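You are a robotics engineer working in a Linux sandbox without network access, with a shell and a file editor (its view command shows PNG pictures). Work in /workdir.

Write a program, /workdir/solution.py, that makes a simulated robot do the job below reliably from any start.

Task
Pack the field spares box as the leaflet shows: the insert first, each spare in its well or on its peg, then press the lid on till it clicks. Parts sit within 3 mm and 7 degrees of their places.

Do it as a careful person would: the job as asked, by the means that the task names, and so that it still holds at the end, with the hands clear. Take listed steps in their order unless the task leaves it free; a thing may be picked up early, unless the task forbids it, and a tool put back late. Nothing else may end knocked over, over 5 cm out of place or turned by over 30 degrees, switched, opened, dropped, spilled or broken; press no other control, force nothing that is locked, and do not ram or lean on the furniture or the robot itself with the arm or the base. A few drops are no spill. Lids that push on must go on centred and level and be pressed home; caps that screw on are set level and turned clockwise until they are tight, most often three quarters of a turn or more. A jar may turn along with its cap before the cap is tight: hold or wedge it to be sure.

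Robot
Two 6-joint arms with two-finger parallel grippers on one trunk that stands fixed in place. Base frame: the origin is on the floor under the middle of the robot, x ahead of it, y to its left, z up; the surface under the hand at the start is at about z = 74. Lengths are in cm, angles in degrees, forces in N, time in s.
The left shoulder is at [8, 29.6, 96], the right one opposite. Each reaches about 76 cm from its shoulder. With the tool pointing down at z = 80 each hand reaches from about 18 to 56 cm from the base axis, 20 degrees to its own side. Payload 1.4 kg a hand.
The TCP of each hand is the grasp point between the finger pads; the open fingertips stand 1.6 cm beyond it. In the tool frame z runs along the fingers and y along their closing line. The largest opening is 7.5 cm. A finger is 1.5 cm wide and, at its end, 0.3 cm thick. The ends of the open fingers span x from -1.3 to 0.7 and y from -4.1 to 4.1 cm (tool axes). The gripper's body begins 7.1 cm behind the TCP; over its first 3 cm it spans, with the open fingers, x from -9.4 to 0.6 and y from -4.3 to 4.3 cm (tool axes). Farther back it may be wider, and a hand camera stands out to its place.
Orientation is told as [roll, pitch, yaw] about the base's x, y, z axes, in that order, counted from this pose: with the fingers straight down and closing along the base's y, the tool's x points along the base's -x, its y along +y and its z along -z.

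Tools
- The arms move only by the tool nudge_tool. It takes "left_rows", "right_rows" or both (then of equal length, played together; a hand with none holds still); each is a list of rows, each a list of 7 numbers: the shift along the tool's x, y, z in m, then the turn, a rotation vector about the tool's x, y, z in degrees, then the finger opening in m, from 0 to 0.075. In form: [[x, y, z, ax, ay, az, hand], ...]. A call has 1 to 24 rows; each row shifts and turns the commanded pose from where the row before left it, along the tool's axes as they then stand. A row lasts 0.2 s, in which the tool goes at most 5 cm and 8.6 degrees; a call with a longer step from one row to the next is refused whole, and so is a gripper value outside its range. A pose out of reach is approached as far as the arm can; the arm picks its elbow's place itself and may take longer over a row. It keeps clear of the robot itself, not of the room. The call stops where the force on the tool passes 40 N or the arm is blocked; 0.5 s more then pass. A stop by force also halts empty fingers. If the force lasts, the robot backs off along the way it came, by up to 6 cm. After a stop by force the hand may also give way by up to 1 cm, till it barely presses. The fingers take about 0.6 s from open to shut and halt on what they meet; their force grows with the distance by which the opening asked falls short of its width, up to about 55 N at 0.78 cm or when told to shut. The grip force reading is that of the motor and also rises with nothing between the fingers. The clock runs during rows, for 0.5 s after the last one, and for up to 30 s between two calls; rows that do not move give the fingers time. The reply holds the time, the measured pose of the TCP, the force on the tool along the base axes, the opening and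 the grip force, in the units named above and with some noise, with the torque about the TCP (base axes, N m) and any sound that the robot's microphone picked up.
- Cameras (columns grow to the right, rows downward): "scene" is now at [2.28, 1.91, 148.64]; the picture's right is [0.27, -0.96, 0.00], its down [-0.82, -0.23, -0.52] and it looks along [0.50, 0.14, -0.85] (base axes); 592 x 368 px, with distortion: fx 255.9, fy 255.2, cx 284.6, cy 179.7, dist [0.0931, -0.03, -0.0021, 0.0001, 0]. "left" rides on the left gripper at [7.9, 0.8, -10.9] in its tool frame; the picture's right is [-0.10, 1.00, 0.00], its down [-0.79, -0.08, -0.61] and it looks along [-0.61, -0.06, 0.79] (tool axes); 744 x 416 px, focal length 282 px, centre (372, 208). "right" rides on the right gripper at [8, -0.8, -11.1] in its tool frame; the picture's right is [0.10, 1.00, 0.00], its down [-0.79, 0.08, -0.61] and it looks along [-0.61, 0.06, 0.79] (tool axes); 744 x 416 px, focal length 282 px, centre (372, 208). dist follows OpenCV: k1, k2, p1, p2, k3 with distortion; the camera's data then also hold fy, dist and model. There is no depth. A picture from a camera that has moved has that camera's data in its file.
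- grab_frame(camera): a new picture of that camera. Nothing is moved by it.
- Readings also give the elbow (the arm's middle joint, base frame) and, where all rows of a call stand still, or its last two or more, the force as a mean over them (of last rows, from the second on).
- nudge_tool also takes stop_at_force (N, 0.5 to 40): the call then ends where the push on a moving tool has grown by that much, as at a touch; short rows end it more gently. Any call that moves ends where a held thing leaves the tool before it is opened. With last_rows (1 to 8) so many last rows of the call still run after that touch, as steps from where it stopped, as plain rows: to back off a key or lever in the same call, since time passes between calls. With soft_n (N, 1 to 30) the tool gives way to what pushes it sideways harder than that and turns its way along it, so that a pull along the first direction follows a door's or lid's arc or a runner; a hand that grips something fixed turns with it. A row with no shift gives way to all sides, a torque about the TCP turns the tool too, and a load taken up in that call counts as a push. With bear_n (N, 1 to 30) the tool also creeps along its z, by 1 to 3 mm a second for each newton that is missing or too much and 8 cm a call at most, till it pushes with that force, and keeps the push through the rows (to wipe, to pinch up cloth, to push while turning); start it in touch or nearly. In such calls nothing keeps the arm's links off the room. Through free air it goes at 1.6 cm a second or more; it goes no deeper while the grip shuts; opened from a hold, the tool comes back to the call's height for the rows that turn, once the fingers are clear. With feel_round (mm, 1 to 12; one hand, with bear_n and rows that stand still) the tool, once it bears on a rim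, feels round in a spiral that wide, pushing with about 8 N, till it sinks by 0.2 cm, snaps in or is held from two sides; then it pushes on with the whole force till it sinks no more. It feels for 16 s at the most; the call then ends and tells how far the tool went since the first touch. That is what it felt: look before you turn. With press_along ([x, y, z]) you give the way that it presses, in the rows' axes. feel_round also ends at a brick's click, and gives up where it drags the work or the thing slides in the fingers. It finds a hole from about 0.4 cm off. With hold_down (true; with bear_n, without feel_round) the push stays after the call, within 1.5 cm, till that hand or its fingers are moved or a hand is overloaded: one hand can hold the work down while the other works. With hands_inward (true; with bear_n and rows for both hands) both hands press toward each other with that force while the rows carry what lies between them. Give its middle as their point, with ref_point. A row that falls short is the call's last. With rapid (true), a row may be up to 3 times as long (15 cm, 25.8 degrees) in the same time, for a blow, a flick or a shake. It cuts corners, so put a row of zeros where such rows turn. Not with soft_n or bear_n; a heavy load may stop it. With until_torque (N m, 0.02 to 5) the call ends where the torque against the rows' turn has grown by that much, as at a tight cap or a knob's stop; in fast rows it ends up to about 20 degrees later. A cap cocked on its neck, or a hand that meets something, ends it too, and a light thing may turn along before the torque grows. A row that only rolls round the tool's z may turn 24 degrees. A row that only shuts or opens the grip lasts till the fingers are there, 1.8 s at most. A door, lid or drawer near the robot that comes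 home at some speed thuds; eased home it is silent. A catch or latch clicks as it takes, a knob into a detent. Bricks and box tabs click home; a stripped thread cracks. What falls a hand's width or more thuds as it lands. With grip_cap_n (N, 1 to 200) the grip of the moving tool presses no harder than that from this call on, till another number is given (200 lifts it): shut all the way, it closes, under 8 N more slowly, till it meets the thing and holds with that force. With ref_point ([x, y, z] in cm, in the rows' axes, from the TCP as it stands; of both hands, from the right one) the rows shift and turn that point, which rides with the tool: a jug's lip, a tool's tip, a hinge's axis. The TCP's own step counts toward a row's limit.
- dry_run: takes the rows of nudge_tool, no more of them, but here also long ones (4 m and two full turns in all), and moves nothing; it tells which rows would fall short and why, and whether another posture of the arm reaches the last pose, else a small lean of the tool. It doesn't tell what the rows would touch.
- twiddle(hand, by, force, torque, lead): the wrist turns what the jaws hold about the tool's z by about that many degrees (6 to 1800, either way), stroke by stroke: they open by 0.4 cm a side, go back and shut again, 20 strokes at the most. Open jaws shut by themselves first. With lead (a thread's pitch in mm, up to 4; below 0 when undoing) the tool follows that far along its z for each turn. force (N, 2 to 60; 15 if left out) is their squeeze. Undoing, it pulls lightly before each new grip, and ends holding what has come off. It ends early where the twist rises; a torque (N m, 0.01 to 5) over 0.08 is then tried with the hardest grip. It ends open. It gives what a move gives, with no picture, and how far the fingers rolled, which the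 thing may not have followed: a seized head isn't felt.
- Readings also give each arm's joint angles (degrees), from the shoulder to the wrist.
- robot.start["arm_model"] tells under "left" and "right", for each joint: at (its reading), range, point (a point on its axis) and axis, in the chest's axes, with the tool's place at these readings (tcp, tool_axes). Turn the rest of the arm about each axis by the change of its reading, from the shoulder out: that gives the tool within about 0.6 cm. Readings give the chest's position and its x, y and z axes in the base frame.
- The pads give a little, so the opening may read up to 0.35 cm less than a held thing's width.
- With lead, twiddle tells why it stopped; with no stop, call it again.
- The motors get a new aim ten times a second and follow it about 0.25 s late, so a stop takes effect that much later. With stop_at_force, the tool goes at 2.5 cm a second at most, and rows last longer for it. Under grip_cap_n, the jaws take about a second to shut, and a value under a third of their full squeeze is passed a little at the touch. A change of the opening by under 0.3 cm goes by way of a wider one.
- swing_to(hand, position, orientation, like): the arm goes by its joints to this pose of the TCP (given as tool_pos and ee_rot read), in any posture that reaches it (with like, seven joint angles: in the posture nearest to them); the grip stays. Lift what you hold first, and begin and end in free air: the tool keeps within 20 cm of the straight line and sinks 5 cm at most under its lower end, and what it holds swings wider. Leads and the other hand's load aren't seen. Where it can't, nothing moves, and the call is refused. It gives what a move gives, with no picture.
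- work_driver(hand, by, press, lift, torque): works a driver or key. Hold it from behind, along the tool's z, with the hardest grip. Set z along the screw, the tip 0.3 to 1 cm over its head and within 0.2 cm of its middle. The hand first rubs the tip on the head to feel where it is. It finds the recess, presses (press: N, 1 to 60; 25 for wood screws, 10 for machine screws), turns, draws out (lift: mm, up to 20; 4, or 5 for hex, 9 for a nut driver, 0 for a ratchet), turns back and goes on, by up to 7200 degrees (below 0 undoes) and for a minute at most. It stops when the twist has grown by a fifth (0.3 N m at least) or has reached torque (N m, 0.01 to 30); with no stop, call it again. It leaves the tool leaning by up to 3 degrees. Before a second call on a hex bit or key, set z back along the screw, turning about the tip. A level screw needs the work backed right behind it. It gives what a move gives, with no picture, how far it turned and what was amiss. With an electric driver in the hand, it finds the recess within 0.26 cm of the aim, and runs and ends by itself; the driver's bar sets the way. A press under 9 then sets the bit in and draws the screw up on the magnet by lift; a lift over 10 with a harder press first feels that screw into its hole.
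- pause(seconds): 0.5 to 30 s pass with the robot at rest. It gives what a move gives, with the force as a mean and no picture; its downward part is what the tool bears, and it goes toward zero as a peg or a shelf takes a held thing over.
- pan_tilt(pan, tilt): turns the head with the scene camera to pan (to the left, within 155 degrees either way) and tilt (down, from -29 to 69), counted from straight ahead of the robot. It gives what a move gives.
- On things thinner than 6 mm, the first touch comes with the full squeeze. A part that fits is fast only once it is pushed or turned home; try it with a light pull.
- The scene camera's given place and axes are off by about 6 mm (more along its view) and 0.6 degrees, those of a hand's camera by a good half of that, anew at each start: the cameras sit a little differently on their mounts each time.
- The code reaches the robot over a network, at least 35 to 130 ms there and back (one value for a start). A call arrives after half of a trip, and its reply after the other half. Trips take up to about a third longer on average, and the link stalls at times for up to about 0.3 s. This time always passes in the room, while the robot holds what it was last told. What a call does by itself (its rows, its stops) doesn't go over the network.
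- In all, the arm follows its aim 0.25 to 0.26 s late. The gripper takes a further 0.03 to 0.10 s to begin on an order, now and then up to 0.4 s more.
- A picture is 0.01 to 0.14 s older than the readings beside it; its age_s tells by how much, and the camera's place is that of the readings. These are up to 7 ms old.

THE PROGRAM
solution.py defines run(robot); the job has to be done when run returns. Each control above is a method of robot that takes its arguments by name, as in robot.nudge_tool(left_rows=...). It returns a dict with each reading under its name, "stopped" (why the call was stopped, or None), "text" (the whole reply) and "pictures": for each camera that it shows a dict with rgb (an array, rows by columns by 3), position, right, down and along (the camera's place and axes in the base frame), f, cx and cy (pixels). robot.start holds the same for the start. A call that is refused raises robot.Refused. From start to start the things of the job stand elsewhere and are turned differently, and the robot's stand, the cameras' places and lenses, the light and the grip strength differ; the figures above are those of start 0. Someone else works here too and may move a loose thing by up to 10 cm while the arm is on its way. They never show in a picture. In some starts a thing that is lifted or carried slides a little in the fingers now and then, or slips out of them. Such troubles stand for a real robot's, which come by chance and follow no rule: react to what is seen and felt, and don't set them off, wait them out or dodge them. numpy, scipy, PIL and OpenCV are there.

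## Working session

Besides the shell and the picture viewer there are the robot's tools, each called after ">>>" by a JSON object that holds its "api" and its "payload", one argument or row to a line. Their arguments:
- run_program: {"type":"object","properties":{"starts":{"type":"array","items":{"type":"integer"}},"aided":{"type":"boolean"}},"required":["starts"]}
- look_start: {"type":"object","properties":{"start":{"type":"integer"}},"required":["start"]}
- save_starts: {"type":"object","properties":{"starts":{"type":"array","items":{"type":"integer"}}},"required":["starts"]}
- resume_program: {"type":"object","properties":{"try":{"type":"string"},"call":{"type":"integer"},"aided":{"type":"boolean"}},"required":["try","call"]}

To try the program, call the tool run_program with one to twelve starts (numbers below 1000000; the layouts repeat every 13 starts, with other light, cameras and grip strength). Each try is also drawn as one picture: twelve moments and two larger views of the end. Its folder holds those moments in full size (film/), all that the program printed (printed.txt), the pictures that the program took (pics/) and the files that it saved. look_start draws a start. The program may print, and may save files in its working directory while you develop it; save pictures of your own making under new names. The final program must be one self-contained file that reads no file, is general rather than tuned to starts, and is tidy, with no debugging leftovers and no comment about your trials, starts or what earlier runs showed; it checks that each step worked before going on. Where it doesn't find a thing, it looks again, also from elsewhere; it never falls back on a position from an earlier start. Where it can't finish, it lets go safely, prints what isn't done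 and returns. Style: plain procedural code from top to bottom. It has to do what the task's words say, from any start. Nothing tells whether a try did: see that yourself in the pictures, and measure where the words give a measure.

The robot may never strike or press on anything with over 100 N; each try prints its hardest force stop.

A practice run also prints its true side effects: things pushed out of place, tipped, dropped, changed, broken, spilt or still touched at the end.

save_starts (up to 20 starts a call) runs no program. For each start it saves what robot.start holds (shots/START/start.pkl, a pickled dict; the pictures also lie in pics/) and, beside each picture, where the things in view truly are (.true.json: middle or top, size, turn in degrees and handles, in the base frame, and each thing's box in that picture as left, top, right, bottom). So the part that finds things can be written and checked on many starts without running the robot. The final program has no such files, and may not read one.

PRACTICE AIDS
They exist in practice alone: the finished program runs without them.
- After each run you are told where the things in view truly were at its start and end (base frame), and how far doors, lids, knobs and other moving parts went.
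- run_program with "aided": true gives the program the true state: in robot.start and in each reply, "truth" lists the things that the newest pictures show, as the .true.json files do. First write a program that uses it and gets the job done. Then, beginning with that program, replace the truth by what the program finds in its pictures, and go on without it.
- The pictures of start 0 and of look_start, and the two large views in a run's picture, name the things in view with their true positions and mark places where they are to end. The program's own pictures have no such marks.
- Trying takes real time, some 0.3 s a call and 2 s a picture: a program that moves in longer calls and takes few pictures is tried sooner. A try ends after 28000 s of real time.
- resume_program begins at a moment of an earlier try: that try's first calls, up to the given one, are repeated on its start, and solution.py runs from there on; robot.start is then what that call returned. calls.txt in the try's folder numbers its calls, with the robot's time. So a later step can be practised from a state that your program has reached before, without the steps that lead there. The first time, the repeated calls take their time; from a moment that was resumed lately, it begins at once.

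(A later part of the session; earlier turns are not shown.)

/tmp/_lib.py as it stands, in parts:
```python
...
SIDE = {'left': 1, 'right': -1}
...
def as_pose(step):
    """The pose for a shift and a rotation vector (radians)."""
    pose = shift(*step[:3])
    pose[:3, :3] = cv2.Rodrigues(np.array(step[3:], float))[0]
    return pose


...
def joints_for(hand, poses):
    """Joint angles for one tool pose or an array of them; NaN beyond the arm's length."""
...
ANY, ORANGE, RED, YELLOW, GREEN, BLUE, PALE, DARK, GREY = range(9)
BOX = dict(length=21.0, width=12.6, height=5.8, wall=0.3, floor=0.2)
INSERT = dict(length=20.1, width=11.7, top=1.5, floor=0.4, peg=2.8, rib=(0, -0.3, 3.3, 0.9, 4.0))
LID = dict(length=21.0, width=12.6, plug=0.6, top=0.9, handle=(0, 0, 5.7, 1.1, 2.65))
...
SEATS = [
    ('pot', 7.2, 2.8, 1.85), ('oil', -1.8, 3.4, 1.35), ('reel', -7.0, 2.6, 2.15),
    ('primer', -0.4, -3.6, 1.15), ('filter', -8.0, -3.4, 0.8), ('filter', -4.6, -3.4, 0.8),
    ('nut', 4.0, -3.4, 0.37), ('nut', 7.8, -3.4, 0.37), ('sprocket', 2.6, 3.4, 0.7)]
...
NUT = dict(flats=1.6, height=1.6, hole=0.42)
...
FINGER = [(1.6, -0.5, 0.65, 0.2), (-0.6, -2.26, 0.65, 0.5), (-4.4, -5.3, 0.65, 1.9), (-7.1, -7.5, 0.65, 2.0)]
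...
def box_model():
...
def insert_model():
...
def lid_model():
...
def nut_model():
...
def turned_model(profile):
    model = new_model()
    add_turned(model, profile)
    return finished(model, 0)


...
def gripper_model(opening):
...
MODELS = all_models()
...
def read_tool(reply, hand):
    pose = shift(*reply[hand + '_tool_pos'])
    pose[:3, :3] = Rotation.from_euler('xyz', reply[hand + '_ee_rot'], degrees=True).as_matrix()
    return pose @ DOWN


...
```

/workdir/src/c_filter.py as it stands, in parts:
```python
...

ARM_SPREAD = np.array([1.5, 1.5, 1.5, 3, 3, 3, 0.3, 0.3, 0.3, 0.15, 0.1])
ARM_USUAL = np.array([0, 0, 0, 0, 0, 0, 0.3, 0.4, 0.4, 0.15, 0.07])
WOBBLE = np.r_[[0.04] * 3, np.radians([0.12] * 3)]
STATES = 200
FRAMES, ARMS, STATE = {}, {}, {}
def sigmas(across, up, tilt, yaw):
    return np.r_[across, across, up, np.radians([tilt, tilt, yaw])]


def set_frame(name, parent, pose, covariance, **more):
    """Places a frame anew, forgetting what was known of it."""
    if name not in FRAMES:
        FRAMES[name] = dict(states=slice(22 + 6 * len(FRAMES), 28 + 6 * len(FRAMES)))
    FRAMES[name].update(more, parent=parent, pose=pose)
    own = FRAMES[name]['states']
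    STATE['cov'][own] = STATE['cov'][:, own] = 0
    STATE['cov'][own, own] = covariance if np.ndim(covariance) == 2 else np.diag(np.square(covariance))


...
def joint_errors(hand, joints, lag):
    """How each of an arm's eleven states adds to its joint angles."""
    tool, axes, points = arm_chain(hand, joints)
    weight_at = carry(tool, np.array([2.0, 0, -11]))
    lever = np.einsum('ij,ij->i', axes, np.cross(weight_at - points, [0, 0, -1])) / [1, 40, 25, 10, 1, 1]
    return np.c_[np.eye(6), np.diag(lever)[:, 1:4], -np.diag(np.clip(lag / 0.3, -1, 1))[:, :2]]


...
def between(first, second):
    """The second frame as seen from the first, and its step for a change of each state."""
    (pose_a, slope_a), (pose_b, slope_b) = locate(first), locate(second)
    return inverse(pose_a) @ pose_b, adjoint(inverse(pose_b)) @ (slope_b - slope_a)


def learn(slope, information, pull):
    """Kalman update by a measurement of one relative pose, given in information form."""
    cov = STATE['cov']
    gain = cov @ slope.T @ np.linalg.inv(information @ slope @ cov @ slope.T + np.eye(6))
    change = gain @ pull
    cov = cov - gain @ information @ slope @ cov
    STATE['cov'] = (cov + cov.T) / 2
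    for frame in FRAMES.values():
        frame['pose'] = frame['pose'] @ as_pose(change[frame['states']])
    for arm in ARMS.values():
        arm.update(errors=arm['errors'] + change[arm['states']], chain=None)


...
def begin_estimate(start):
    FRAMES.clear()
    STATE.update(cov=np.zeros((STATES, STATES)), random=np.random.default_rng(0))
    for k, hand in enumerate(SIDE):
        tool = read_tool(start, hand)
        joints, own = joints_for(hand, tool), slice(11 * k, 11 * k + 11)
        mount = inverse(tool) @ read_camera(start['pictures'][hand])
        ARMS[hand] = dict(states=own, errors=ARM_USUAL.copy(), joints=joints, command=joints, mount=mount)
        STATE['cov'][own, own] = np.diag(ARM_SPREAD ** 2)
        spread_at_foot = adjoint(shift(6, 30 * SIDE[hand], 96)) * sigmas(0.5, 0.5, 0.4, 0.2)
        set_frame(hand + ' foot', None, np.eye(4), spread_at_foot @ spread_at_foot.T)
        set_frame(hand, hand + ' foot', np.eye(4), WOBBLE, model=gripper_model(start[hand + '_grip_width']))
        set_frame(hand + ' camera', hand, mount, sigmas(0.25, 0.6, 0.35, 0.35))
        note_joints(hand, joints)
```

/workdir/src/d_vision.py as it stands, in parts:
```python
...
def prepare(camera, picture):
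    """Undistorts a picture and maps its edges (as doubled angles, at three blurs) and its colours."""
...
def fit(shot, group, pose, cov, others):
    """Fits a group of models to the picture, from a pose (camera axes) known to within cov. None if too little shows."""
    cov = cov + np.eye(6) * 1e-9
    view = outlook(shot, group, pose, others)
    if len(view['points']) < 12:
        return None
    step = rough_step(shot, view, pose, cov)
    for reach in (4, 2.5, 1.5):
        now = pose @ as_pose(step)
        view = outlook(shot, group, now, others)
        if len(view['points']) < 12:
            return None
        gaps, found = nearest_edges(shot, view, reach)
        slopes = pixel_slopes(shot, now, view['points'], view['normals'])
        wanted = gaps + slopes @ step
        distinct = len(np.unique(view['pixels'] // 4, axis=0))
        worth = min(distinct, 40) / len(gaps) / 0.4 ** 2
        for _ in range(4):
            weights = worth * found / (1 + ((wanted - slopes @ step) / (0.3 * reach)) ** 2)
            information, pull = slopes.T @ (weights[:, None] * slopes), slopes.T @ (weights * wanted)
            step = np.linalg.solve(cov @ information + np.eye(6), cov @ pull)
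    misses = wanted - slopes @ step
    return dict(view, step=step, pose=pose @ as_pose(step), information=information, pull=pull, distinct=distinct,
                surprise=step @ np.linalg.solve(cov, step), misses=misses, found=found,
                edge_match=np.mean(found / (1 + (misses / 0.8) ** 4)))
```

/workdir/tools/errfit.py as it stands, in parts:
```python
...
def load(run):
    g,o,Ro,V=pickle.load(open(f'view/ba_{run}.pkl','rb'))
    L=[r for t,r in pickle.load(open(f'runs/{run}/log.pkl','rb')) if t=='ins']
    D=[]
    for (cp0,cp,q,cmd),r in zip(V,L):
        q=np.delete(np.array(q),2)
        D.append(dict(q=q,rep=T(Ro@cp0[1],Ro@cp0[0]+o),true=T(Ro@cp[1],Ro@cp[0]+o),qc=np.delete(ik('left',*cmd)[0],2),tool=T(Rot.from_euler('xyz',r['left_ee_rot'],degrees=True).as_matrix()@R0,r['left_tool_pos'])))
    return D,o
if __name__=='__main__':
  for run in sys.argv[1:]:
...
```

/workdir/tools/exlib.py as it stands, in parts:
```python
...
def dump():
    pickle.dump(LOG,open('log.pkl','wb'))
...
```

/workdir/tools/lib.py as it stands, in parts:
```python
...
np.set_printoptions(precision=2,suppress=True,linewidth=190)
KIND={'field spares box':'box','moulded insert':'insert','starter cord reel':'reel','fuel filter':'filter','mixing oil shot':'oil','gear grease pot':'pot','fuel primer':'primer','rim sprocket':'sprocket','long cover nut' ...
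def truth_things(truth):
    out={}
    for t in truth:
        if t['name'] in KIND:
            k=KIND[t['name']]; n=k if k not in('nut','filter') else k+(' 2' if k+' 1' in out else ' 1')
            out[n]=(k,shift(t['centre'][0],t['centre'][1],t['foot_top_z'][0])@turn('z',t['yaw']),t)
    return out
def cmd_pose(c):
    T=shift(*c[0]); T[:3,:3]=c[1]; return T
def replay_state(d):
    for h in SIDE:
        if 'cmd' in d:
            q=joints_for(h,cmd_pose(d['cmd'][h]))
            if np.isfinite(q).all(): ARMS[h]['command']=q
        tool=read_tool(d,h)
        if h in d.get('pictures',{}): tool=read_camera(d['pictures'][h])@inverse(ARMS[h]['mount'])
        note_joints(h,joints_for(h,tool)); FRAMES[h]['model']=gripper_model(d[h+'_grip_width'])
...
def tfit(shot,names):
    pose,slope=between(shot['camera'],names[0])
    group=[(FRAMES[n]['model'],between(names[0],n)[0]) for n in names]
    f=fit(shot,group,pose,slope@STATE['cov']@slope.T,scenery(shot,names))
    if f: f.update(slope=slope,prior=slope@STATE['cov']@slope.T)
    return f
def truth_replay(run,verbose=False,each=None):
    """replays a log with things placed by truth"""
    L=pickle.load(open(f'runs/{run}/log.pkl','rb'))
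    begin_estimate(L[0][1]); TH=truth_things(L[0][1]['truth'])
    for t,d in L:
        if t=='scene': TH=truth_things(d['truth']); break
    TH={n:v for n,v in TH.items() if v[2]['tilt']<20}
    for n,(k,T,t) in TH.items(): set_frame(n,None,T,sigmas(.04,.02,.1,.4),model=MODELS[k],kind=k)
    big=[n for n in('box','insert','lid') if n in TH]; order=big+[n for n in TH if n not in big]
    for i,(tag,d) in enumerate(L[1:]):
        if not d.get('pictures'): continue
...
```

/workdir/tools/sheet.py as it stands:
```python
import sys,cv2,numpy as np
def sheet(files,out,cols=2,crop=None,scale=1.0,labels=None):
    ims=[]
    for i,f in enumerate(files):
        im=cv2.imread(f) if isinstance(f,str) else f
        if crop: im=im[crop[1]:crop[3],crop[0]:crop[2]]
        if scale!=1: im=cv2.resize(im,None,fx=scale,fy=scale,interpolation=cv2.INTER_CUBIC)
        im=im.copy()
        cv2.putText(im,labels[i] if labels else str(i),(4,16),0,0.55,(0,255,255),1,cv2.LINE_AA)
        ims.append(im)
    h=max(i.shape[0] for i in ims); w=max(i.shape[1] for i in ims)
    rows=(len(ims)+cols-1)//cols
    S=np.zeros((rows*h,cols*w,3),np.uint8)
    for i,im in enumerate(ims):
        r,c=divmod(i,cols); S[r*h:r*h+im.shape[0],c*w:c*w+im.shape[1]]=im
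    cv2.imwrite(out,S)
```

View /workdir/view/a.png

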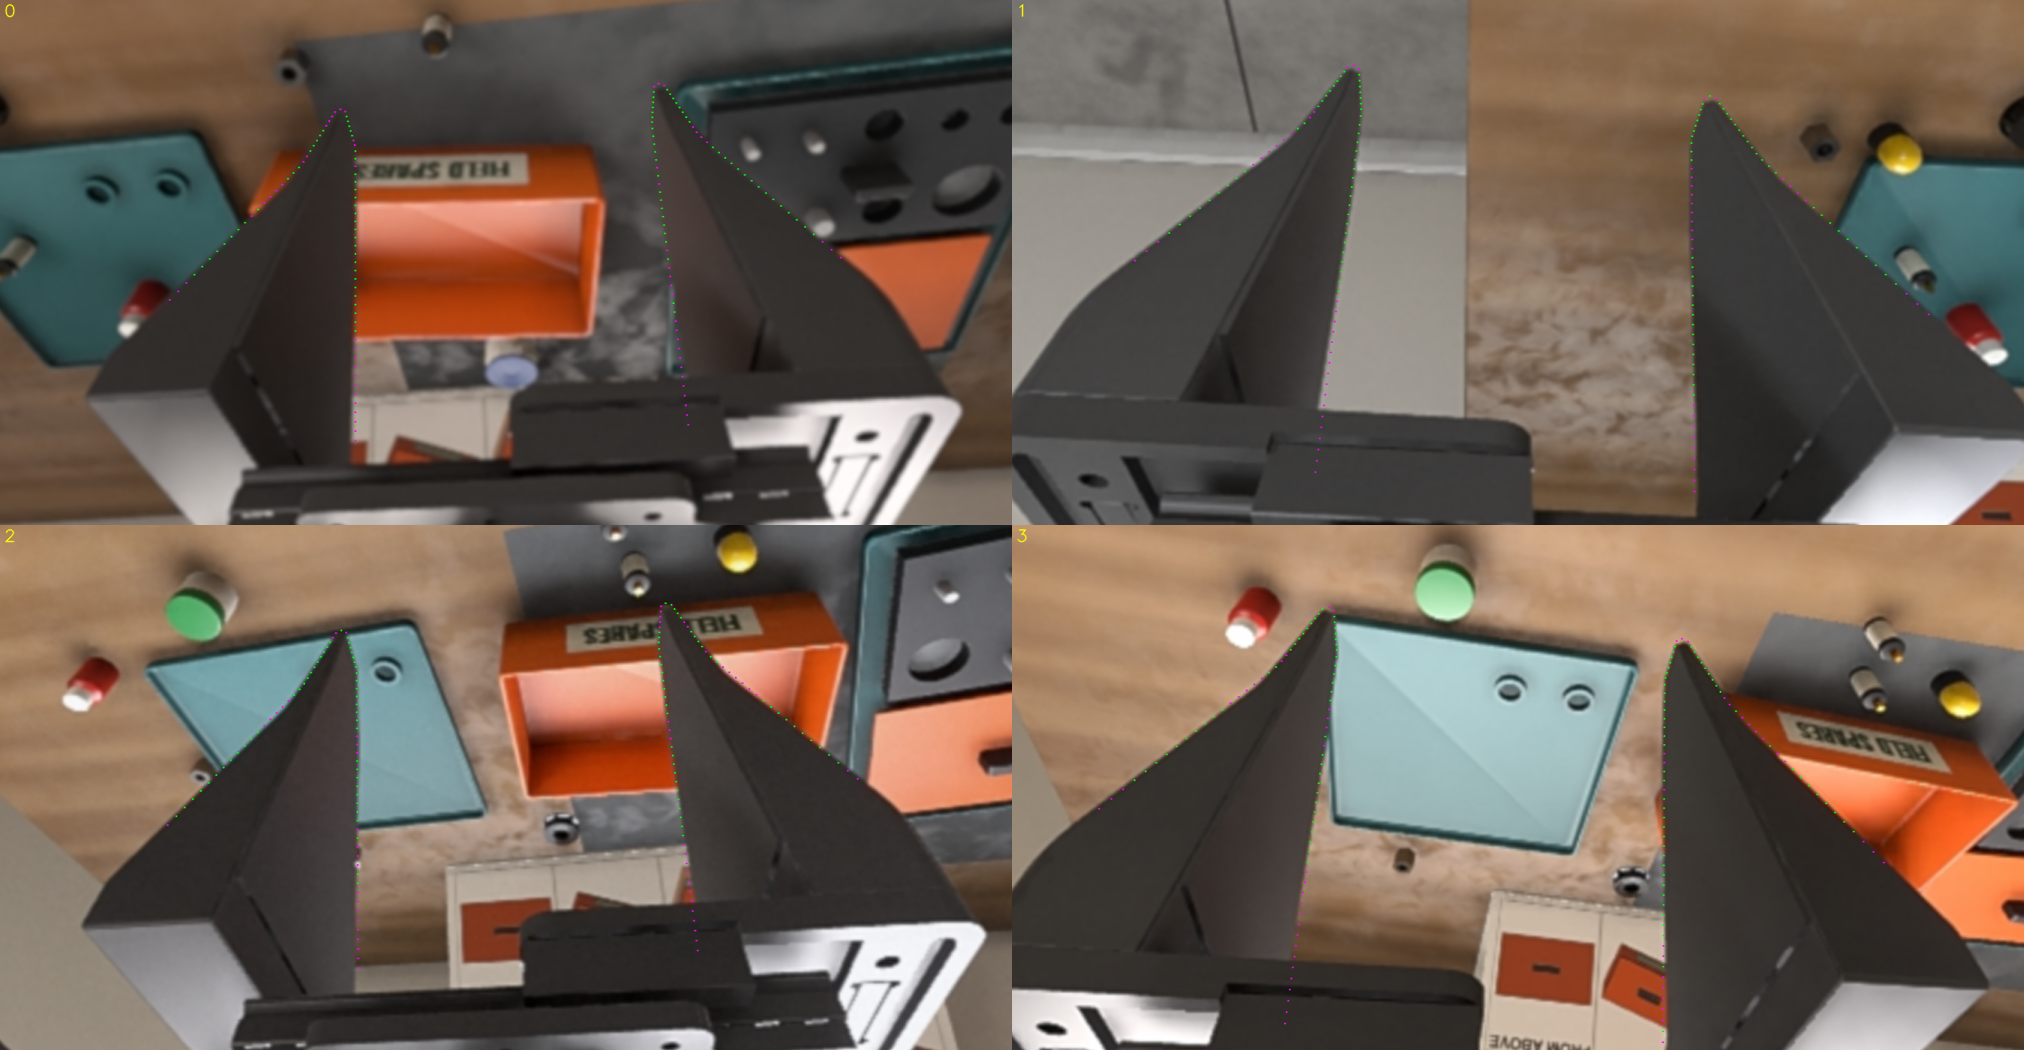

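```bash
cd /workdir; python3 - <<'E'
s=open('src/c_filter.py').read()
s=s.replace("FRAMES[name] = dict(states=slice(22 + 6 * len(FRAMES), 28 + 6 * len(FRAMES)))","first = 2 * len(ARM_SPREAD) + 6 * len(FRAMES)\n        FRAMES[name] = dict(states=slice(first, first + 6))")
s=s.replace("slice(11 * k, 11 * k + 11)","slice(k * len(ARM_SPREAD), (k + 1) * len(ARM_SPREAD))")
open('src/c_filter.py','w').write(s)
s=open('src/d_vision.py').read()
s=s.replace("misses=misses, found=found,","misses=misses, found=found, slopes=slopes, weights=weights, wanted=wanted,")
open('src/d_vision.py','w').write(s)
E
cat > tools/ba.py <<'E'
exec(open('/workdir/tools/lib.py').read())
import json
from scipy.spatial import cKDTree
G=dict(box=dict(L=21.,W=12.6,H=5.8,wall=.3,floor=.2),
 insert=dict(L=20.1,W=11.7,top=1.5,peg=2.8,rx=0,ry=-.3,rl=3.3,rw=.9,rt=4.0,**{f'{a}{i}':s[1+j] for i,s in enumerate(SEATS) for j,a in enumerate('xyr')}),
 lid=dict(L=21.,W=12.6,plug=.6,top=.9,hl=5.7,hw=1.1,ht=2.65),
 pot=dict(r0=1.8,r1=1.81,z1=2.3,h=3.2),oil=dict(r=1.3,z1=2.7,r2=1.2,z2=2.9,rc=.9,z3=3.05,h=4.0),reel=dict(r=2.1,rc=2.09,z1=.3,z2=2.7,h=3.0),
 primer=dict(r=1.1,z1=1.3,rb=1.0,z2=2.2,r3=.9,r4=.65,r5=.35,h=3.1),filter=dict(r=.75,rm=.74,z1=.35,z2=2.5,z3=2.95,rn=.24,h=3.7),
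 sprocket=dict(r=1.65,h=1.3,hole=.75),nut=dict(flats=1.6,h=1.6,hole=.42),
 hand=dict(z0=1.6,b0=-.5,f0=.65,t0=.2,z1=-.6,b1=-2.26,t1=.5,b2=-5.3,t2=1.9))
if os.path.exists('tools/G.json'):
    for k,v in json.load(open('tools/G.json')).items(): G[k].update({a:b for a,b in v.items() if a in G[k]})
SIG=dict(box=dict(L=.03,W=.03,H=.03),insert=dict(L=.03,W=.03,rt=.03),lid=dict(L=.03,W=.03),hand=dict(z0=.02,f0=.03))
def build(k,g,opening=7.5):
    if k=='box': BOX.update(length=g['L'],width=g['W'],height=g['H'],wall=g['wall'],floor=g['floor']); return box_model()
    if k=='insert':
        INSERT.update(length=g['L'],width=g['W'],top=g['top'],peg=g['peg'],rib=(g['rx'],g['ry'],g['rl'],g['rw'],g['rt']))
        SEATS[:]=[(s[0],g[f'x{i}'],g[f'y{i}'],g[f'r{i}']) for i,s in enumerate(SEATS)]; return insert_model()
    if k=='lid': LID.update(length=g['L'],width=g['W'],plug=g['plug'],top=g['top'],handle=(0,0,g['hl'],g['hw'],g['ht'])); return lid_model()
    if k=='nut': NUT.update(flats=g['flats'],height=g['h'],hole=g['hole']); return nut_model()
    if k=='hand':
        FINGER[:3]=[(g['z0'],g['b0'],g['f0'],g['t0']),(g['z1'],g['b1'],g['f0'],g['t1']),(-4.4,g['b2'],g['f0'],g['t2'])]; return gripper_model(opening)
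    if k=='pot': p=[(g['r0'],0,PALE),(g['r0'],g['z1'],ANY),(g['r1'],g['z1'],GREEN),(g['r1'],g['h'],GREEN),(0,g['h'],ANY)]
    if k=='oil': p=[(g['r'],0,RED),(g['r'],g['z1'],RED),(g['r2'],g['z2'],RED),(g['rc'],g['z3'],PALE),(g['rc'],g['h'],PALE),(0,g['h'],ANY)]
    if k=='reel': p=[(g['r'],0,BLUE),(g['r'],g['z1'],ANY),(g['rc'],g['z1'],PALE),(g['rc'],g['z2'],ANY),(g['r'],g['z2'],BLUE),(g['r'],g['h'],BLUE),(0,g['h'],ANY)]
    if k=='primer':
        d=g['h']-g['z2']; p=[(g['r'],0,DARK),(g['r'],g['z1'],ANY),(g['rb'],g['z1'],YELLOW),(g['rb'],g['z2'],YELLOW),(g['r3'],g['z2']+.45*d,YELLOW),(g['r4'],g['z2']+.78*d,YELLOW),(g['r5'],g['z2']+.95*d,YELLOW),(0,g['h'],ANY)]
    if k=='filter': p=[(g['r'],0,DARK),(g['r'],g['z1'],ANY),(g['rm'],g['z1'],PALE),(g['rm'],g['z2'],ANY),(g['r'],g['z2'],DARK),(g['r'],g['z3'],GREY),(g['rn'],g['z3'],ANY),(g['rn'],g['h'],ANY),(0,g['h'],ANY)]
    if k=='sprocket': p=[(g['r'],0,DARK),(g['r'],g['h'],GREY),(g['hole'],g['h'],DARK),(0,g['h'],ANY)]
    return turned_model(p)
def pts(m): return np.r_[m['creases'][:,:3],m['skin'][:,:3]]
def derivs(k,opening=7.5):
    P=pts(build(k,G[k],opening)); D=[]
    for a in G[k]:
        for e in (1e-5,-1e-5):
            Q=pts(build(k,dict(G[k],**{a:G[k][a]+e}),opening))
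            if len(Q)==len(P) and np.abs(Q-P).max()<1e-3: D.append((Q-P)/e); break
        else: D.append(P*0); print('no deriv',k,a)
    MODELS[k]=build(k,G[k],opening)
    return cKDTree(P),np.array(D)
names=[(k,a) for k in G for a in G[k]]; NT=len(names); N0=240; STATES=N0+NT+6
EXTRA=os.environ.get('EXTRA','')
if EXTRA:
    _je=joint_errors
    ARM_SPREAD=np.r_[ARM_SPREAD,[1.]*6,[.2]*4]; ARM_USUAL=np.r_[ARM_USUAL,[0]*10]
    def joint_errors(hand,q,lag): return np.c_[_je(hand,q,lag),np.diag(np.radians(q-[0,40,70,60,90,0])),-np.diag(np.clip(lag/.3,-1,1))[:,2:]]
def run_pass(runs,each=None):
    DV={k:derivs(k) for k in G}; HV={}
    th=np.zeros(NT+6); Pth=np.diag([SIG.get(k,{}).get(a,.1)**2 for k,a in names])
    for run in runs:
        L=pickle.load(open(f'runs/{run}/log.pkl','rb')); begin_estimate(L[0][1]); TH=truth_things(L[0][1]['truth'])
        for t,d in L:
            if t=='scene': TH=truth_things(d['truth']); break
        TH={n:v for n,v in TH.items() if v[2]['tilt']<20}
        for n,(k,T,t) in TH.items(): set_frame(n,None,T,sigmas(.04,.01,.03,.4),model=MODELS[k],kind=k)
        STATE['cov'][N0:N0+NT,N0:N0+NT]=Pth; th[NT:]=0; STATE['cov'][N0+NT:,N0+NT:]=np.diag([.01,1,1]*2)**2*float(os.environ.get('LENS',0))
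        big=[n for n in('box','insert','lid') if n in TH]; order=big+[n for n in TH if n not in big]; sur=[]; em=[]
        for i,(tag,d) in enumerate(L[1:]):
            if not d.get('pictures') or tag=='scene': continue
            replay_state(d); cam,pic=list(d['pictures'].items())[0]; shot=prepare(cam,pic); fits={}
            for n in [cam,'ALL']+order:
                if n=='ALL':
                    s=between(shot['camera'],'box')[1]
                    if np.degrees(np.sqrt(np.trace((s@STATE['cov']@s.T)[3:,3:])))>1.2:
                        f=tfit(shot,order)
                        if f and f['edge_match']>.35: learn(f['slope'],f['information']/50,f['pull']/50)
                    continue
                f=fits[n]=tfit(shot,[n])
                if not(f and f['edge_match']>.42 and f['surprise']<60 and f['share']>.3): continue
                k='hand' if n==cam else FRAMES[n]['kind']; tree,D=DV[k]
                if k=='hand':
                    o=d[cam+'_grip_width']
                    if o not in HV: HV[o]=derivs(k,o)
                    tree,D=HV[o]
                idx=tree.query(f['points'])[1]; H=f['slopes']@f['slope']; j0=names.index((k,list(G[k])[0]))
                H[:,N0+j0:N0+j0+len(D)]=np.einsum('knj,nj->nk',D[:,idx],f['slopes'][:,:3])
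                c=N0+NT+3*(cam=='right'); H[:,c]=((f['pixels']-shot['centre'])*f['normals']).sum(1); H[:,c+1:c+3]=f['normals']
                r=f['wanted']-H[:,N0:]@th; w=np.sqrt(f['weights']*(.2 if k=='hand' and tag not in('g','finger') else 1)); H*=w[:,None]; r=r*w
                P=STATE['cov']; use=np.nonzero(np.abs(H).sum(0))[0]; A=H[:,use].T@H[:,use]; b=H[:,use].T@r
                K=P[:,use]@np.linalg.inv(A@P[np.ix_(use,use)]+np.eye(len(use))); dx=K@b; P=P-K@A@P[use]; STATE['cov']=(P+P.T)/2
                for fr in FRAMES.values(): fr['pose']=fr['pose']@as_pose(dx[fr['states']])
                for arm in ARMS.values(): arm.update(errors=arm['errors']+dx[arm['states']],chain=None)
                th+=dx[N0:]; sur.append(f['surprise']); em.append(f['edge_match'])
            if each: each(run,i,tag,d,shot,fits)
        Pth=STATE['cov'][N0:N0+NT,N0:N0+NT].copy()
        print(run,f'n {len(sur)} surprise {np.mean(sur):.1f} match {np.mean(em):.3f} lens',th[NT:]*[100,1,1,100,1,1],flush=True)
        if os.environ.get('ARMS'):
            for h in SIDE: print('    ',ARMS[h]['errors'])
    return th[:NT],np.sqrt(np.diag(Pth))
if __name__=='__main__':
    th,sd=run_pass(sys.argv[1:])
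    for (k,a),t in zip(names,th): G[k][a]=round(G[k][a]+float(t),4)
    for k in G: print(k,' '.join(f'{a}={G[k][a]:.3f}({th[names.index((k,a))]:+.2f})' for a in G[k]))
    if not os.environ.get('DRY'): json.dump(G,open('tools/G.json','w'))
E
export OMP_NUM_THREADS=1 OPENBLAS_NUM_THREADS=1; R="010_start2 010_start3 010_start4 010_start6 010_start7 010_start8 010_start10 010_start11 005_start1 005_start5"; (time python3 tools/ba.py $R) > /tmp/o1 2>&1 & DRY=1 ARMS=1 EXTRA=1 LENS=1 python3 tools/ba.py $R > /tmp/o2 2>&1; wait; cat /tmp/o1; head -30 /tmp/o2
```

```text
010_start2 n 93 surprise 3.6 match 0.708 lens [0. 0. 0. 0. 0. 0.]
010_start3 n 95 surprise 5.8 match 0.688 lens [0. 0. 0. 0. 0. 0.]
010_start4 n 91 surprise 6.3 match 0.683 lens [0. 0. 0. 0. 0. 0.]
010_start6 n 78 surprise 7.5 match 0.642 lens [0. 0. 0. 0. 0. 0.]
010_start7 n 83 surprise 4.3 match 0.679 lens [0. 0. 0. 0. 0. 0.]
010_start8 n 87 surprise 4.4 match 0.691 lens [0. 0. 0. 0. 0. 0.]
010_start10 n 93 surprise 5.5 match 0.667 lens [0. 0. 0. 0. 0. 0.]
010_start11 n 102 surprise 3.7 match 0.714 lens [0. 0. 0. 0. 0. 0.]
005_start1 n 258 surprise 6.8 match 0.646 lens [0. 0. 0. 0. 0. 0.]
005_start5 n 274 surprise 4.8 match 0.609 lens [0. 0. 0. 0. 0. 0.]
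box L=20.939(-0.06) W=12.553(-0.05) H=5.753(-0.05) wall=0.282(-0.02) floor=0.179(-0.02)
insert L=20.127(+0.03) W=11.735(+0.04) top=1.419(-0.08) peg=2.731(-0.07) rx=-0.007(-0.01) ry=-0.290(+0.01) rl=3.279(-0.02) rw=0.885(-0.02) rt=3.924(-0.08) x0=7.196(-0.00) y0=2.781(-0.02) r0=1.838(-0.01) x1=-1.805(-0.00) y1=3.383(-0.02) r1=1.339(-0.01) x2=-7.002(-0.00) y2=2.583(-0.02) r2=2.142(-0.01) x3=-0.408(-0.01) y3=-3.603(-0.00) r3=1.140(-0.01) x4=-8.011(-0.01) y4=-3.397(+0.00) r4=0.784(-0.02) x5=-4.609(-0.01) y5=-3.403(-0.00) r5=0.786(-0.01) x6=4.003(+0.00) y6=-3.392(+0.01) r6=0.386(+0.02) x7=7.803(+0.00) y7=-3.389(+0.01) r7=0.386(+0.02) x8=2.603(+0.00) y8=3.414(+0.01) r8=0.719(+0.02)
lid L=21.008(+0.01) W=12.646(+0.05) plug=0.641(+0.04) top=0.821(-0.08) hl=5.731(+0.03) hw=1.055(-0.04) ht=2.569(-0.08)
pot r0=1.800(-0.00) r1=1.793(-0.02) z1=2.216(-0.08) h=3.108(-0.09)
oil r=1.266(-0.03) z1=2.594(-0.11) r2=1.205(+0.00) z2=2.829(-0.07) rc=0.884(-0.02) z3=3.003(-0.05) h=3.920(-0.08)
reel r=2.098(-0.00) rc=2.093(+0.00) z1=0.313(+0.01) z2=2.736(+0.04) h=3.014(+0.01)
primer r=1.075(-0.03) z1=1.273(-0.03) rb=0.991(-0.01) z2=2.234(+0.03) r3=0.875(-0.02) r4=0.635(-0.01) r5=0.292(-0.06) h=3.125(+0.02)
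filter r=0.737(-0.01) rm=0.736(-0.00) z1=0.342(-0.01) z2=2.415(-0.08) z3=2.877(-0.07) rn=0.232(-0.01) h=3.640(-0.06)
sprocket r=1.650(+0.00) h=1.248(-0.05) hole=0.745(-0.00)
nut flats=1.626(+0.03) h=1.579(-0.02) hole=0.416(-0.00)
hand z0=1.531(-0.07) b0=-0.435(+0.07) f0=0.722(+0.07) t0=0.241(+0.04) z1=-0.835(-0.23) b1=-2.276(-0.02) t1=0.606(+0.11) b2=-4.955(+0.34) t2=1.981(+0.08)

real	1m30.215s
user	1m24.371s
sys	0m4.421s
010_start2 n 91 surprise 2.3 match 0.735 lens [ 0.2  -0.16  0.85  0.18 -0.54 -0.13]
     [-1.07 -0.85 -0.17 -2.8  -3.69 -8.38  0.22  0.4   0.38  0.21  0.11 -0.57  0.21 -0.16  0.33 -1.11  0.01  0.11  0.15  0.16  0.1 ]
     [ 1.01  0.04 -0.14  0.57  2.4  -0.67  0.37  0.4   0.3   0.12  0.05 -1.15  0.61  0.53  0.07 -0.54  0.12  0.1   0.02  0.29  0.05]
010_start3 n 97 surprise 2.4 match 0.729 lens [ 0.07 -0.37  0.83  0.37  0.18  0.14]
     [-0.26 -0.12 -0.45  0.5  -0.79 -1.21  0.27  0.39  0.35  0.2   0.14 -0.34 -0.22  0.04  0.15 -0.86  0.23  0.11  0.05  0.22  0.14]
     [ 0.38  0.15 -0.59  3.72  0.97  2.05  0.27  0.34  0.43  0.25  0.2  -0.96 -0.16  0.15 -0.03 -0.38  0.22  0.12  0.04  0.1   0.08]
010_start4 n 92 surprise 2.9 match 0.712 lens [ 0.24 -0.11 -0.23  0.49 -0.    0.11]
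     [ 0.47 -0.45  0.93  0.01  1.09 -5.62  0.28  0.44  0.36  0.17  0.13 -0.52  0.42  0.25  0.07 -1.03  0.14  0.09  0.09  0.12  0.12]
     [-0.15  0.74 -0.44  1.85 -1.02  2.44  0.37  0.33  0.28  0.17  0.09 -0.84  0.14  0.23  0.43 -1.27 -0.06  0.21 -0.04  0.17  0.01]
010_start6 n 82 surprise 4.2 match 0.686 lens [-0.01 -0.09  0.45 -0.65  1.47 -0.19]
     [ 0.44 -0.44  0.03  2.01  1.68 -3.69  0.29  0.37  0.51  0.16  0.09 -0.32  0.31  0.24 -0.28 -1.02 -0.05  0.02  0.04  0.21  0.08]
     [ 1.17  0.25 -0.35  0.78  2.42  0.31  0.26  0.34  0.22  0.13  0.08 -0.66  0.06  0.31 -0.1  -0.48  0.32  0.05 -0.05  0.25  0.11]
010_start7 n 93 surprise 3.0 match 0.703 lens [ 0.14 -0.03  0.58  0.3   0.52  0.48]
     [ 0.04  0.13  0.16  1.58 -0.65  1.78  0.25  0.38  0.44  0.22  0.14 -0.47  0.15  0.31 -0.32 -1.13  0.1   0.13  0.01  0.17  0.19]
     [ 0.15 -1.14 -0.28 -1.14  0.62  4.84  0.24  0.43  0.49  0.19  0.11  0.04 -0.02 -0.33 -0.19 -0.16 -0.04  0.03  0.19  0.14  0.1 ]
010_start8 n 95 surprise 2.7 match 0.707 lens [-0.1  -0.33  0.65  0.12 -0.1   0.85]
     [ 0.38  0.22 -0.62  1.8   1.35  3.16  0.29  0.38  0.35  0.18  0.11 -0.44 -0.13  0.12 -0.46 -1.23  0.05  0.04  0.06  0.17  0.12]
     [-0.25 -0.2   0.37  1.64 -0.67 -1.32  0.22  0.39  0.43  0.23  0.12 -0.69  0.18 -0.07 -0.12 -0.33  0.12  0.01  0.15  0.08  0.12]
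010_start10 n 102 surprise 3.3 match 0.688 lens [ 0.27 -0.23  0.64 -0.28  0.16  0.33]
     [-0.03 -0.59 -0.11 -1.95 -0.16 -1.47  0.29  0.42  0.4   0.17  0.11 -0.31 -0.3  -0.26  0.06 -0.3   0.09  0.12  0.03  0.14  0.06]
     [ 0.39 -0.64 -0.22 -0.56  1.71 -1.33  0.25  0.41  0.36  0.14  0.15 -0.19 -0.43 -0.37 -0.03 -0.72  0.02  0.08  0.12  0.13  0.02]
010_start11 n 106 surprise 3.9 match 0.725 lens [-0.11 -0.79 -0.3   0.14 -0.22  0.48]
     [-0.75 -0.16 -0.1  -1.68 -1.88  2.16  0.22  0.38  0.37  0.39  0.12  0.31 -0.29 -0.01 -0.36 -1.5   0.04  0.08  0.06  0.13  0.12]
     [ 0.58  0.66 -0.17  0.04  0.3  -1.89  0.25  0.35  0.49  0.19  0.16 -0.72 -0.16  0.06  0.02 -0.57  0.19  0.03  0.16  0.13  0.17]
005_start1 n 327 surprise 6.5 match 0.686 lens [-0.12  0.3   0.12 -0.31  0.5  -0.74]
     [ 0.39  0.35  0.95 -0.32  1.95 -4.27  0.17  0.03 -0.09  0.17  0.08 -0.01  0.01 -0.3  -0.72 -0.77 -0.09 -0.    0.06  0.09  0.09]
     [ 0.08 -0.07  0.07  0.74  1.26 -1.31  0.23  0.22 -0.07  0.17  0.07 -0.44  0.02 -0.37 -0.54 -0.66 -0.33  0.02  0.15  0.09  0.02]
005_start5 n 329 surprise 3.9 match 0.621 lens [-0.13 -0.01  0.02 -0.01 -0.29  0.37]
     [ 0.78  0.42  0.1   2.21  1.92  0.77 -0.02  0.24  0.06  0.2   0.08  0.06 -0.04 -0.33 -0.69 -0.5  -0.05  0.01  0.12  0.14  0.04]
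     [-0.61 -0.01  0.35  2.59 -0.96 -1.41  0.18  0.28  0.25  0.17  0.12  0.41  0.36  0.01 -0.09 -0.09  0.08  0.04  0.06  0.1   0.07]
```

```bash
cd /workdir; python3 - <<'E'
s=open('src/c_filter.py').read()
s=s.replace('''ARM_SPREAD = np.array([1.5, 1.5, 1.5, 3, 3, 3, 0.3, 0.3, 0.3, 0.15, 0.1])
ARM_USUAL = np.array([0, 0, 0, 0, 0, 0, 0.3, 0.4, 0.4, 0.15, 0.07])''','''ARM_SPREAD = np.r_[1, 1, 1, 3, 3, 4, [0.4] * 4, [0.08] * 6]
ARM_USUAL = np.r_[[0.0] * 6, 0.3, 0.4, 0.4, 0.4, 0.18, 0.12, 0.08, 0.08, 0.14, 0.1]''')
s=s.replace("/ [1, 40, 25, 10, 1, 1]","/ [1, 40, 25, 10, 10, 1]").replace("np.diag(lever)[:, 1:4], -np.diag(np.clip(lag / 0.3, -1, 1))[:, :2]]","np.diag(lever)[:, 1:5], -np.diag(np.clip(lag / 0.3, -1, 1))]")
open('src/c_filter.py','w').write(s)
s=open('tools/ba.py').read()
a=s.index("    ARM_SPREAD=np.r_"); b=s.index("def run_pass")
s=s[:a]+'''    ARM_SPREAD=np.r_[ARM_SPREAD[:10],[.2]*6,[.2]*6,[.5]*6]; ARM_USUAL=np.r_[ARM_USUAL[:10],[0]*18]
    def joint_errors(hand,q,lag): return np.c_[_je(hand,q,lag),-np.diag(lag),np.diag(np.radians(q-[0,40,70,60,90,0]))]
'''+s[b:]
open('tools/ba.py','w').write(s)
E
export OMP_NUM_THREADS=1 OPENBLAS_NUM_THREADS=1; R="010_start2 010_start3 010_start4 010_start6 010_start7 010_start8 010_start10 010_start11 005_start1 005_start5"; (ARMS=1 python3 tools/ba.py $R) > /tmp/o1 2>&1 & DRY=1 ARMS=1 EXTRA=1 python3 tools/ba.py $R > /tmp/o2 2>&1; wait; grep -v '^  ' /tmp/o1; tail -17 /tmp/o1 | head -6; head -30 /tmp/o2 | grep -v '^  '; tail -17 /tmp/o2 | head -9
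```

```text
010_start2 n 92 surprise 2.0 match 0.770 lens [0. 0. 0. 0. 0. 0.]
010_start3 n 93 surprise 3.1 match 0.765 lens [0. 0. 0. 0. 0. 0.]
010_start4 n 91 surprise 2.2 match 0.747 lens [0. 0. 0. 0. 0. 0.]
010_start6 n 82 surprise 3.6 match 0.729 lens [0. 0. 0. 0. 0. 0.]
010_start7 n 93 surprise 3.0 match 0.742 lens [0. 0. 0. 0. 0. 0.]
010_start8 n 94 surprise 3.0 match 0.742 lens [0. 0. 0. 0. 0. 0.]
010_start10 n 101 surprise 2.8 match 0.730 lens [0. 0. 0. 0. 0. 0.]
010_start11 n 109 surprise 2.1 match 0.774 lens [0. 0. 0. 0. 0. 0.]
005_start1 n 336 surprise 4.3 match 0.730 lens [0. 0. 0. 0. 0. 0.]
005_start5 n 329 surprise 3.4 match 0.678 lens [0. 0. 0. 0. 0. 0.]
box L=20.920(-0.02) W=12.539(-0.01) H=5.720(-0.03) wall=0.276(-0.01) floor=0.171(-0.01)
insert L=20.137(+0.01) W=11.753(+0.02) top=1.390(-0.03) peg=2.702(-0.03) rx=-0.009(-0.00) ry=-0.287(+0.00) rl=3.271(-0.01) rw=0.877(-0.01) rt=3.890(-0.03) x0=7.196(+0.00) y0=2.773(-0.01) r0=1.833(-0.00) x1=-1.806(-0.00) y1=3.375(-0.01) r1=1.334(-0.00) x2=-7.003(-0.00) y2=2.575(-0.01) r2=2.139(-0.00) x3=-0.409(-0.00) y3=-3.607(-0.00) r3=1.136(-0.00) x4=-8.015(-0.00) y4=-3.400(-0.00) r4=0.777(-0.01) x5=-4.612(-0.00) y5=-3.407(-0.00) r5=0.781(-0.01) x6=4.005(+0.00) y6=-3.386(+0.01) r6=0.397(+0.01) x7=7.807(+0.00) y7=-3.382(+0.01) r7=0.395(+0.01) x8=2.606(+0.00) y8=3.420(+0.01) r8=0.728(+0.01)
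lid L=21.030(+0.02) W=12.689(+0.04) plug=0.674(+0.03) top=0.763(-0.06) hl=5.758(+0.03) hw=1.028(-0.03) ht=2.515(-0.05)
pot r0=1.801(+0.00) r1=1.785(-0.01) z1=2.183(-0.03) h=3.073(-0.03)
oil r=1.254(-0.01) z1=2.603(+0.01) r2=1.216(+0.01) z2=2.749(-0.08) rc=0.879(-0.00) z3=2.985(-0.02) h=3.891(-0.03)
reel r=2.097(-0.00) rc=2.095(+0.00) z1=0.315(+0.00) z2=2.745(+0.01) h=3.017(+0.00)
primer r=1.064(-0.01) z1=1.256(-0.02) rb=0.986(-0.01) z2=2.251(+0.02) r3=0.866(-0.01) r4=0.638(+0.00) r5=0.287(-0.00) h=3.111(-0.01)
filter r=0.729(-0.01) rm=0.734(-0.00) z1=0.347(+0.01) z2=2.382(-0.03) z3=2.837(-0.04) rn=0.227(-0.01) h=3.613(-0.03)
sprocket r=1.650(-0.00) h=1.221(-0.03) hole=0.743(-0.00)
nut flats=1.651(+0.03) h=1.560(-0.02) hole=0.411(-0.00)
hand z0=1.507(-0.02) b0=-0.423(+0.01) f0=0.759(+0.04) t0=0.242(+0.00) z1=-1.059(-0.22) b1=-2.410(-0.13) t1=0.674(+0.07) b2=-4.737(+0.22) t2=2.025(+0.04)
005_start1 n 336 surprise 4.3 match 0.730 lens [0. 0. 0. 0. 0. 0.]
     [ 0.39  0.59  0.84 -0.67  1.97 -4.26  0.27 -0.05  0.35  0.65  0.17  0.07 -0.    0.07  0.11  0.12]
     [-0.22  0.02 -0.43  0.89  0.91 -0.88  0.62  0.12  0.32  0.76  0.2   0.08  0.01  0.12  0.15  0.09]
005_start5 n 329 surprise 3.4 match 0.678 lens [0. 0. 0. 0. 0. 0.]
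     [0.77 0.45 0.02 1.99 1.92 0.7  0.36 0.08 0.59 0.78 0.22 0.09 0.02 0.14 0.16 0.07]
     [-0.23 -0.18  0.26  2.41 -0.89 -1.42  0.49  0.21  0.33  0.19  0.16  0.1   0.04  0.07  0.13  0.11]
010_start2 n 91 surprise 2.0 match 0.774 lens [0. 0. 0. 0. 0. 0.]
010_start3 n 98 surprise 2.1 match 0.772 lens [0. 0. 0. 0. 0. 0.]
010_start4 n 92 surprise 1.8 match 0.744 lens [0. 0. 0. 0. 0. 0.]
010_start6 n 82 surprise 3.1 match 0.730 lens [0. 0. 0. 0. 0. 0.]
010_start7 n 93 surprise 2.1 match 0.745 lens [0. 0. 0. 0. 0. 0.]
010_start8 n 96 surprise 2.3 match 0.739 lens [0. 0. 0. 0. 0. 0.]
010_start10 n 99 surprise 2.6 match 0.737 lens [0. 0. 0. 0. 0. 0.]
010_start11 n 109 surprise 1.7 match 0.774 lens [0. 0. 0. 0. 0. 0.]
005_start1 n 339 surprise 3.3 match 0.736 lens [0. 0. 0. 0. 0. 0.]
005_start5 n 327 surprise 2.6 match 0.687 lens [0. 0. 0. 0. 0. 0.]
005_start1 n 339 surprise 3.3 match 0.736 lens [0. 0. 0. 0. 0. 0.]
     [ 0.39  0.6   0.85 -0.58  1.97 -4.29  0.14  0.13  0.14  0.34  0.2  -0.01 -0.03 -0.05 -0.09 -0.01 -0.08  0.06  0.05  0.1   0.2   0.13  0.03  0.01 -0.2  -0.4  -0.43 -0.07]
     [-0.19 -0.27 -0.03  0.76  0.88 -1.01  0.27  0.26  0.26  0.76  0.16  0.01  0.02  0.14 -0.09 -0.06  0.05  0.04 -0.02  0.    0.19  0.1  -0.28  0.24 -0.17 -0.   -0.5  -0.53]
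005_start5 n 327 surprise 2.6 match 0.687 lens [0. 0. 0. 0. 0. 0.]
     [ 0.75  0.67 -0.08  2.04  1.92  0.7   0.07  0.27  0.42  0.65  0.17 -0.01 -0.03  0.01  0.06 -0.05  0.11  0.08  0.06  0.09  0.08  0.12  0.01  0.14 -0.1  -0.18 -0.27 -0.05]
     [-0.36 -0.16  0.38  2.46 -0.9  -1.49  0.15  0.27  0.29  0.15  0.1   0.09  0.02 -0.03 -0.04  0.04  0.14  0.01  0.02  0.08  0.12  0.05  0.09  0.24 -0.07 -0.05  0.02 -0.07]
box L=20.907(-0.03) W=12.536(-0.02) H=5.717(-0.04) wall=0.276(-0.01) floor=0.171(-0.01)
insert L=20.136(+0.01) W=11.750(+0.01) top=1.391(-0.03) peg=2.703(-0.03) rx=-0.009(-0.00) ry=-0.286(+0.00) rl=3.270(-0.01) rw=0.877(-0.01) rt=3.890(-0.03) x0=7.196(+0.00) y0=2.773(-0.01) r0=1.833(-0.00) x1=-1.805(-0.00) y1=3.376(-0.01) r1=1.334(-0.00) x2=-7.002(+0.00) y2=2.575(-0.01) r2=2.140(-0.00) x3=-0.409(-0.00) y3=-3.606(-0.00) r3=1.136(-0.00) x4=-8.014(-0.00) y4=-3.399(-0.00) r4=0.776(-0.01) x5=-4.611(-0.00) y5=-3.406(-0.00) r5=0.781(-0.01) x6=4.005(+0.00) y6=-3.385(+0.01) r6=0.397(+0.01) x7=7.807(+0.00) y7=-3.381(+0.01) r7=0.395(+0.01) x8=2.606(+0.00) y8=3.420(+0.01) r8=0.728(+0.01)
lid L=21.031(+0.02) W=12.692(+0.05) plug=0.674(+0.03) top=0.762(-0.06) hl=5.757(+0.03) hw=1.028(-0.03) ht=2.513(-0.06)
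```

```bash
cd /workdir; cat ex5.py; head -c 7000 runs/008_start1/printed.txt; echo; cat ex6.py; head -c 6000 runs/009_start1/printed.txt
```

```text
def run(robot):
    e=Ex(robot); h='left'
    c=np.array([t for t in robot.start['truth'] if t['name']=='moulded insert'][0]['centre'])
    p0=np.r_[c[:2]+[2,0],81.5]; R=ori(0,10)
    e.go(h,p0+[0,0,8],R); e.go(h,p0,R,still=2)
    q0=ik(h,p0,R)[0]
    band={0:.4,1:1.6,3:1.1,4:1.3,5:.85,6:.8}
    for j in (0,1,3,4,5,6):
        b=band[j]
        seq=[b+.6,b+.7,b+.9]+list(b+.9-2*b+np.array([.3,.1,-.1,-.2,-.3,-.4,-.5,-.6,-.8]))+list(b+.1+np.array([-.3,-.1,.1,.2,.3,.4,.5,.6,.8]))+[0]
        for d in seq:
            q=q0.copy(); q[j]+=d
            e.go(h,*fk(h,q),still=1)
            if j in (0,1,3,6): r=e.snap(h,('j',j,d))
            else: r=dict(e.r); r['cmd']=dict(e.cmd); keep(('j',j,d),r)
    dump()

def run(robot):
    e=Ex(robot); h='left'
    rng=np.random.default_rng(0)
    def play(qs):
        rows=[]
        for q in qs:
            p,R=fk(h,q); rows+=rows_to(*e.cmd[h],p,R,.075,5,8.5); e.cmd[h]=(p,R)
        e.r=robot.nudge_tool(left_rows=rows)
    for p0,R in ((np.array([50,28,86.]),ori(0,15)),(np.array([40,12,86.]),ori(40,0))):
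        e.go(h,p0+[0,0,3],R)
        q0=ik(h,p0,R)[0]; dq=ik(h,p0-[0,0,1],R)[0]-q0; print('dq per cm down',dq)
        band=np.array([.55,1.7,0,1.1,1.3,.85,.8])
        for mode,run,n in (('all',1.5,2),('all',1.5,6),('arm',1.0,2),('arm',1.0,6),('arm',0.5,3),('arm',0.5,8)):
            E=[];Q=[]
            s=np.where(dq>=0,1.,-1.); s[2]=0
            if mode=='arm': s[4:]=0; play([q0])
            for k in range(9):
                t=np.zeros(7); t[[0,1,3]]=rng.uniform(-.25,.25,3)
                q=q0+t
                back=q-s*(band+run); a=q+s*(band-run); b=q+s*band
                play([back,back]+[a+(b-a)*i/n for i in range(n+1)])
                E.append(pose(e.r,h)[0]-fk(h,q)[0]); Q.append(np.array(e.r['left_joint angles'])-q)
            E=np.array(E[1:])*10; Q=np.array(Q[1:]); print(mode,run,n,'mm mean',E.mean(0),'sd',E.std(0),'q',Q.mean(0),Q.std(0))
dq per cm down [ 0.    0.66  0.    1.27 -1.93  0.    0.  ]
all 1.5 2 mm mean [-3.22 -1.9  -4.75] sd [0.91 0.62 0.73] q [ 0.2   0.37  0.    0.49 -0.06 -0.12  0.03] [0.09 0.17 0.   0.43 0.29 0.05 0.11]
all 1.5 6 mm mean [-1.32  0.05 -4.65] sd [0.62 1.14 0.85] q [-0.01  0.43  0.    0.36 -0.34 -0.06 -0.04] [0.18 0.19 0.   0.27 0.16 0.18 0.16]
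arm 1.0 2 mm mean [ 0.76 -0.3  -4.26] sd [2.03 0.29 0.76] q [ 0.01  0.57  0.    0.08 -0.52 -0.07 -0.12] [0.06 0.19 0.   0.43 0.07 0.   0.  ]
arm 1.0 6 mm mean [-0.26  0.94 -4.93] sd [1.13 0.91 1.15] q [-0.17  0.73  0.   -0.1  -0.14 -0.14 -0.12] [0.13 0.18 0.   0.23 0.1  0.05 0.  ]
arm 0.5 3 mm mean [ 0.7   0.05 -5.83] sd [0.58 1.21 0.92] q [-0.01  1.05  0.   -0.41 -0.1  -0.09 -0.14] [0.16 0.12 0.   0.14 0.   0.03 0.04]
arm 0.5 8 mm mean [ 1.51  0.41 -5.42] sd [0.85 0.95 1.01] q [-0.08  1.1   0.   -0.57 -0.1  -0.07 -0.12] [0.12 0.15 0.   0.17 0.   0.   0.  ]
dq per cm down [ 0.    0.75  0.    1.2  -1.95  0.    0.  ]
all 1.5 2 mm mean [ 3.84 -0.1  -5.9 ] sd [0.6  0.86 0.49] q [-0.18  1.47  0.   -0.97 -0.23  0.05 -0.43] [0.11 0.15 0.   0.32 0.24 0.09 0.12]
all 1.5 6 mm mean [ 4.8  -0.32 -5.73] sd [0.49 0.74 0.44] q [-0.13  1.39  0.   -0.89 -0.47  0.16 -0.16] [0.07 0.22 0.   0.28 0.2  0.09 0.09]
arm 1.0 2 mm mean [ 3.97 -0.4  -5.89] sd [1.49 1.16 0.81] q [-0.05  1.39  0.   -0.86 -0.36  0.2  -0.15] [0.19 0.2  0.   0.33 0.03 0.   0.05]
arm 1.0 6 mm mean [ 2.31  0.24 -6.29] sd [0.52 0.46 0.65] q [-0.05  1.23  0.   -0.46 -0.37  0.2  -0.18] [0.08 0.09 0.   0.08 0.   0.   0.03]
arm 0.5 3 mm mean [ 0.17  1.75 -7.24] sd [1.49 0.73 1.12] q [-0.13  1.08  0.    0.04 -0.41  0.25 -0.2 ] [0.03 0.13 0.   0.3  0.05 0.05 0.  ]
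arm 0.5 8 mm mean [-0.83  3.04 -6.18] sd [1.34 0.54 0.76] q [-0.26  0.68  0.    0.41 -0.38  0.21 -0.26] [0.05 0.24 0.   0.3  0.03 0.03 0.05]
```

```bash
cd /workdir; cat > /tmp/a.py <<'E'
exec(open('/workdir/tools/lib.py').read())
L=pickle.load(open('runs/008_start1/log.pkl','rb'))
import matplotlib; matplotlib.use('Agg'); import matplotlib.pyplot as plt
fig,ax=plt.subplots(2,4,figsize=(20,10)); ax=ax.ravel()
for k,j in enumerate((0,1,3,4)):
    D=[(joints_for('left',cmd_pose(d['cmd']['left'])),joints_for('left',read_tool(d,'left'))) for t,d in L[1:] if t[1]==j]
    C,Q=np.array(D).transpose(1,0,2); ax[k].plot(C[:,k]-C[-1,k],Q[:,k]-C[-1,k],'.-'); ax[k].grid(); ax[k].set_title(f'J{k+1}')
X=[]
for f in glob.glob('runs/0[01][0567]_*/log.pkl'):
    L=pickle.load(open(f,'rb')); prev={}
    for t,d in L[1:]:
        if 'cmd' not in d: continue
        for h in SIDE:
            c=joints_for(h,cmd_pose(d['cmd'][h])); q=joints_for(h,read_tool(d,h))
            if h in prev and np.isfinite(c).all() and np.abs(c-q).max()<5:
                lev=np.diag(joint_errors(h,q,q*0)[1:5,6:10]); X.append(np.r_[c-q,q-prev[h],lev,h=='left',int(f.split('start')[1].split('/')[0])])
            prev[h]=q
X=np.array(X); np.save('/tmp/X.npy',X)
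for k in range(4):
    m=np.abs(X[:,6+k])>3; ax[4+k].scatter(X[m,12+max(k-1,0)],X[m,k],c=np.sign(X[m,6+k]),s=8,cmap='bwr'); ax[4+k].grid()
plt.tight_layout(); plt.savefig('view/a.png',dpi=80)
for k in range(6):
    m=np.abs(X[:,6+k])>3; s=np.sign(X[m,6+k]); lev=X[m,12+min(max(k-1,0),3)]; A=np.c_[np.ones(m.sum()),lev,s,s*np.abs(lev)]
    w=np.linalg.lstsq(A,X[m,k],rcond=None)[0]; print(k,w,(X[m,k]-A@w).std(),m.sum())
E
export OMP_NUM_THREADS=1 OPENBLAS_NUM_THREADS=1; python3 /tmp/a.py
```

```text
Traceback (most recent call last):
  File "/tmp/a.py", line 3, in <module>
    import matplotlib; matplotlib.use('Agg'); import matplotlib.pyplot as plt
    ^^^^^^^^^^^^^^^^^
ModuleNotFoundError: No module named 'matplotlib'
```

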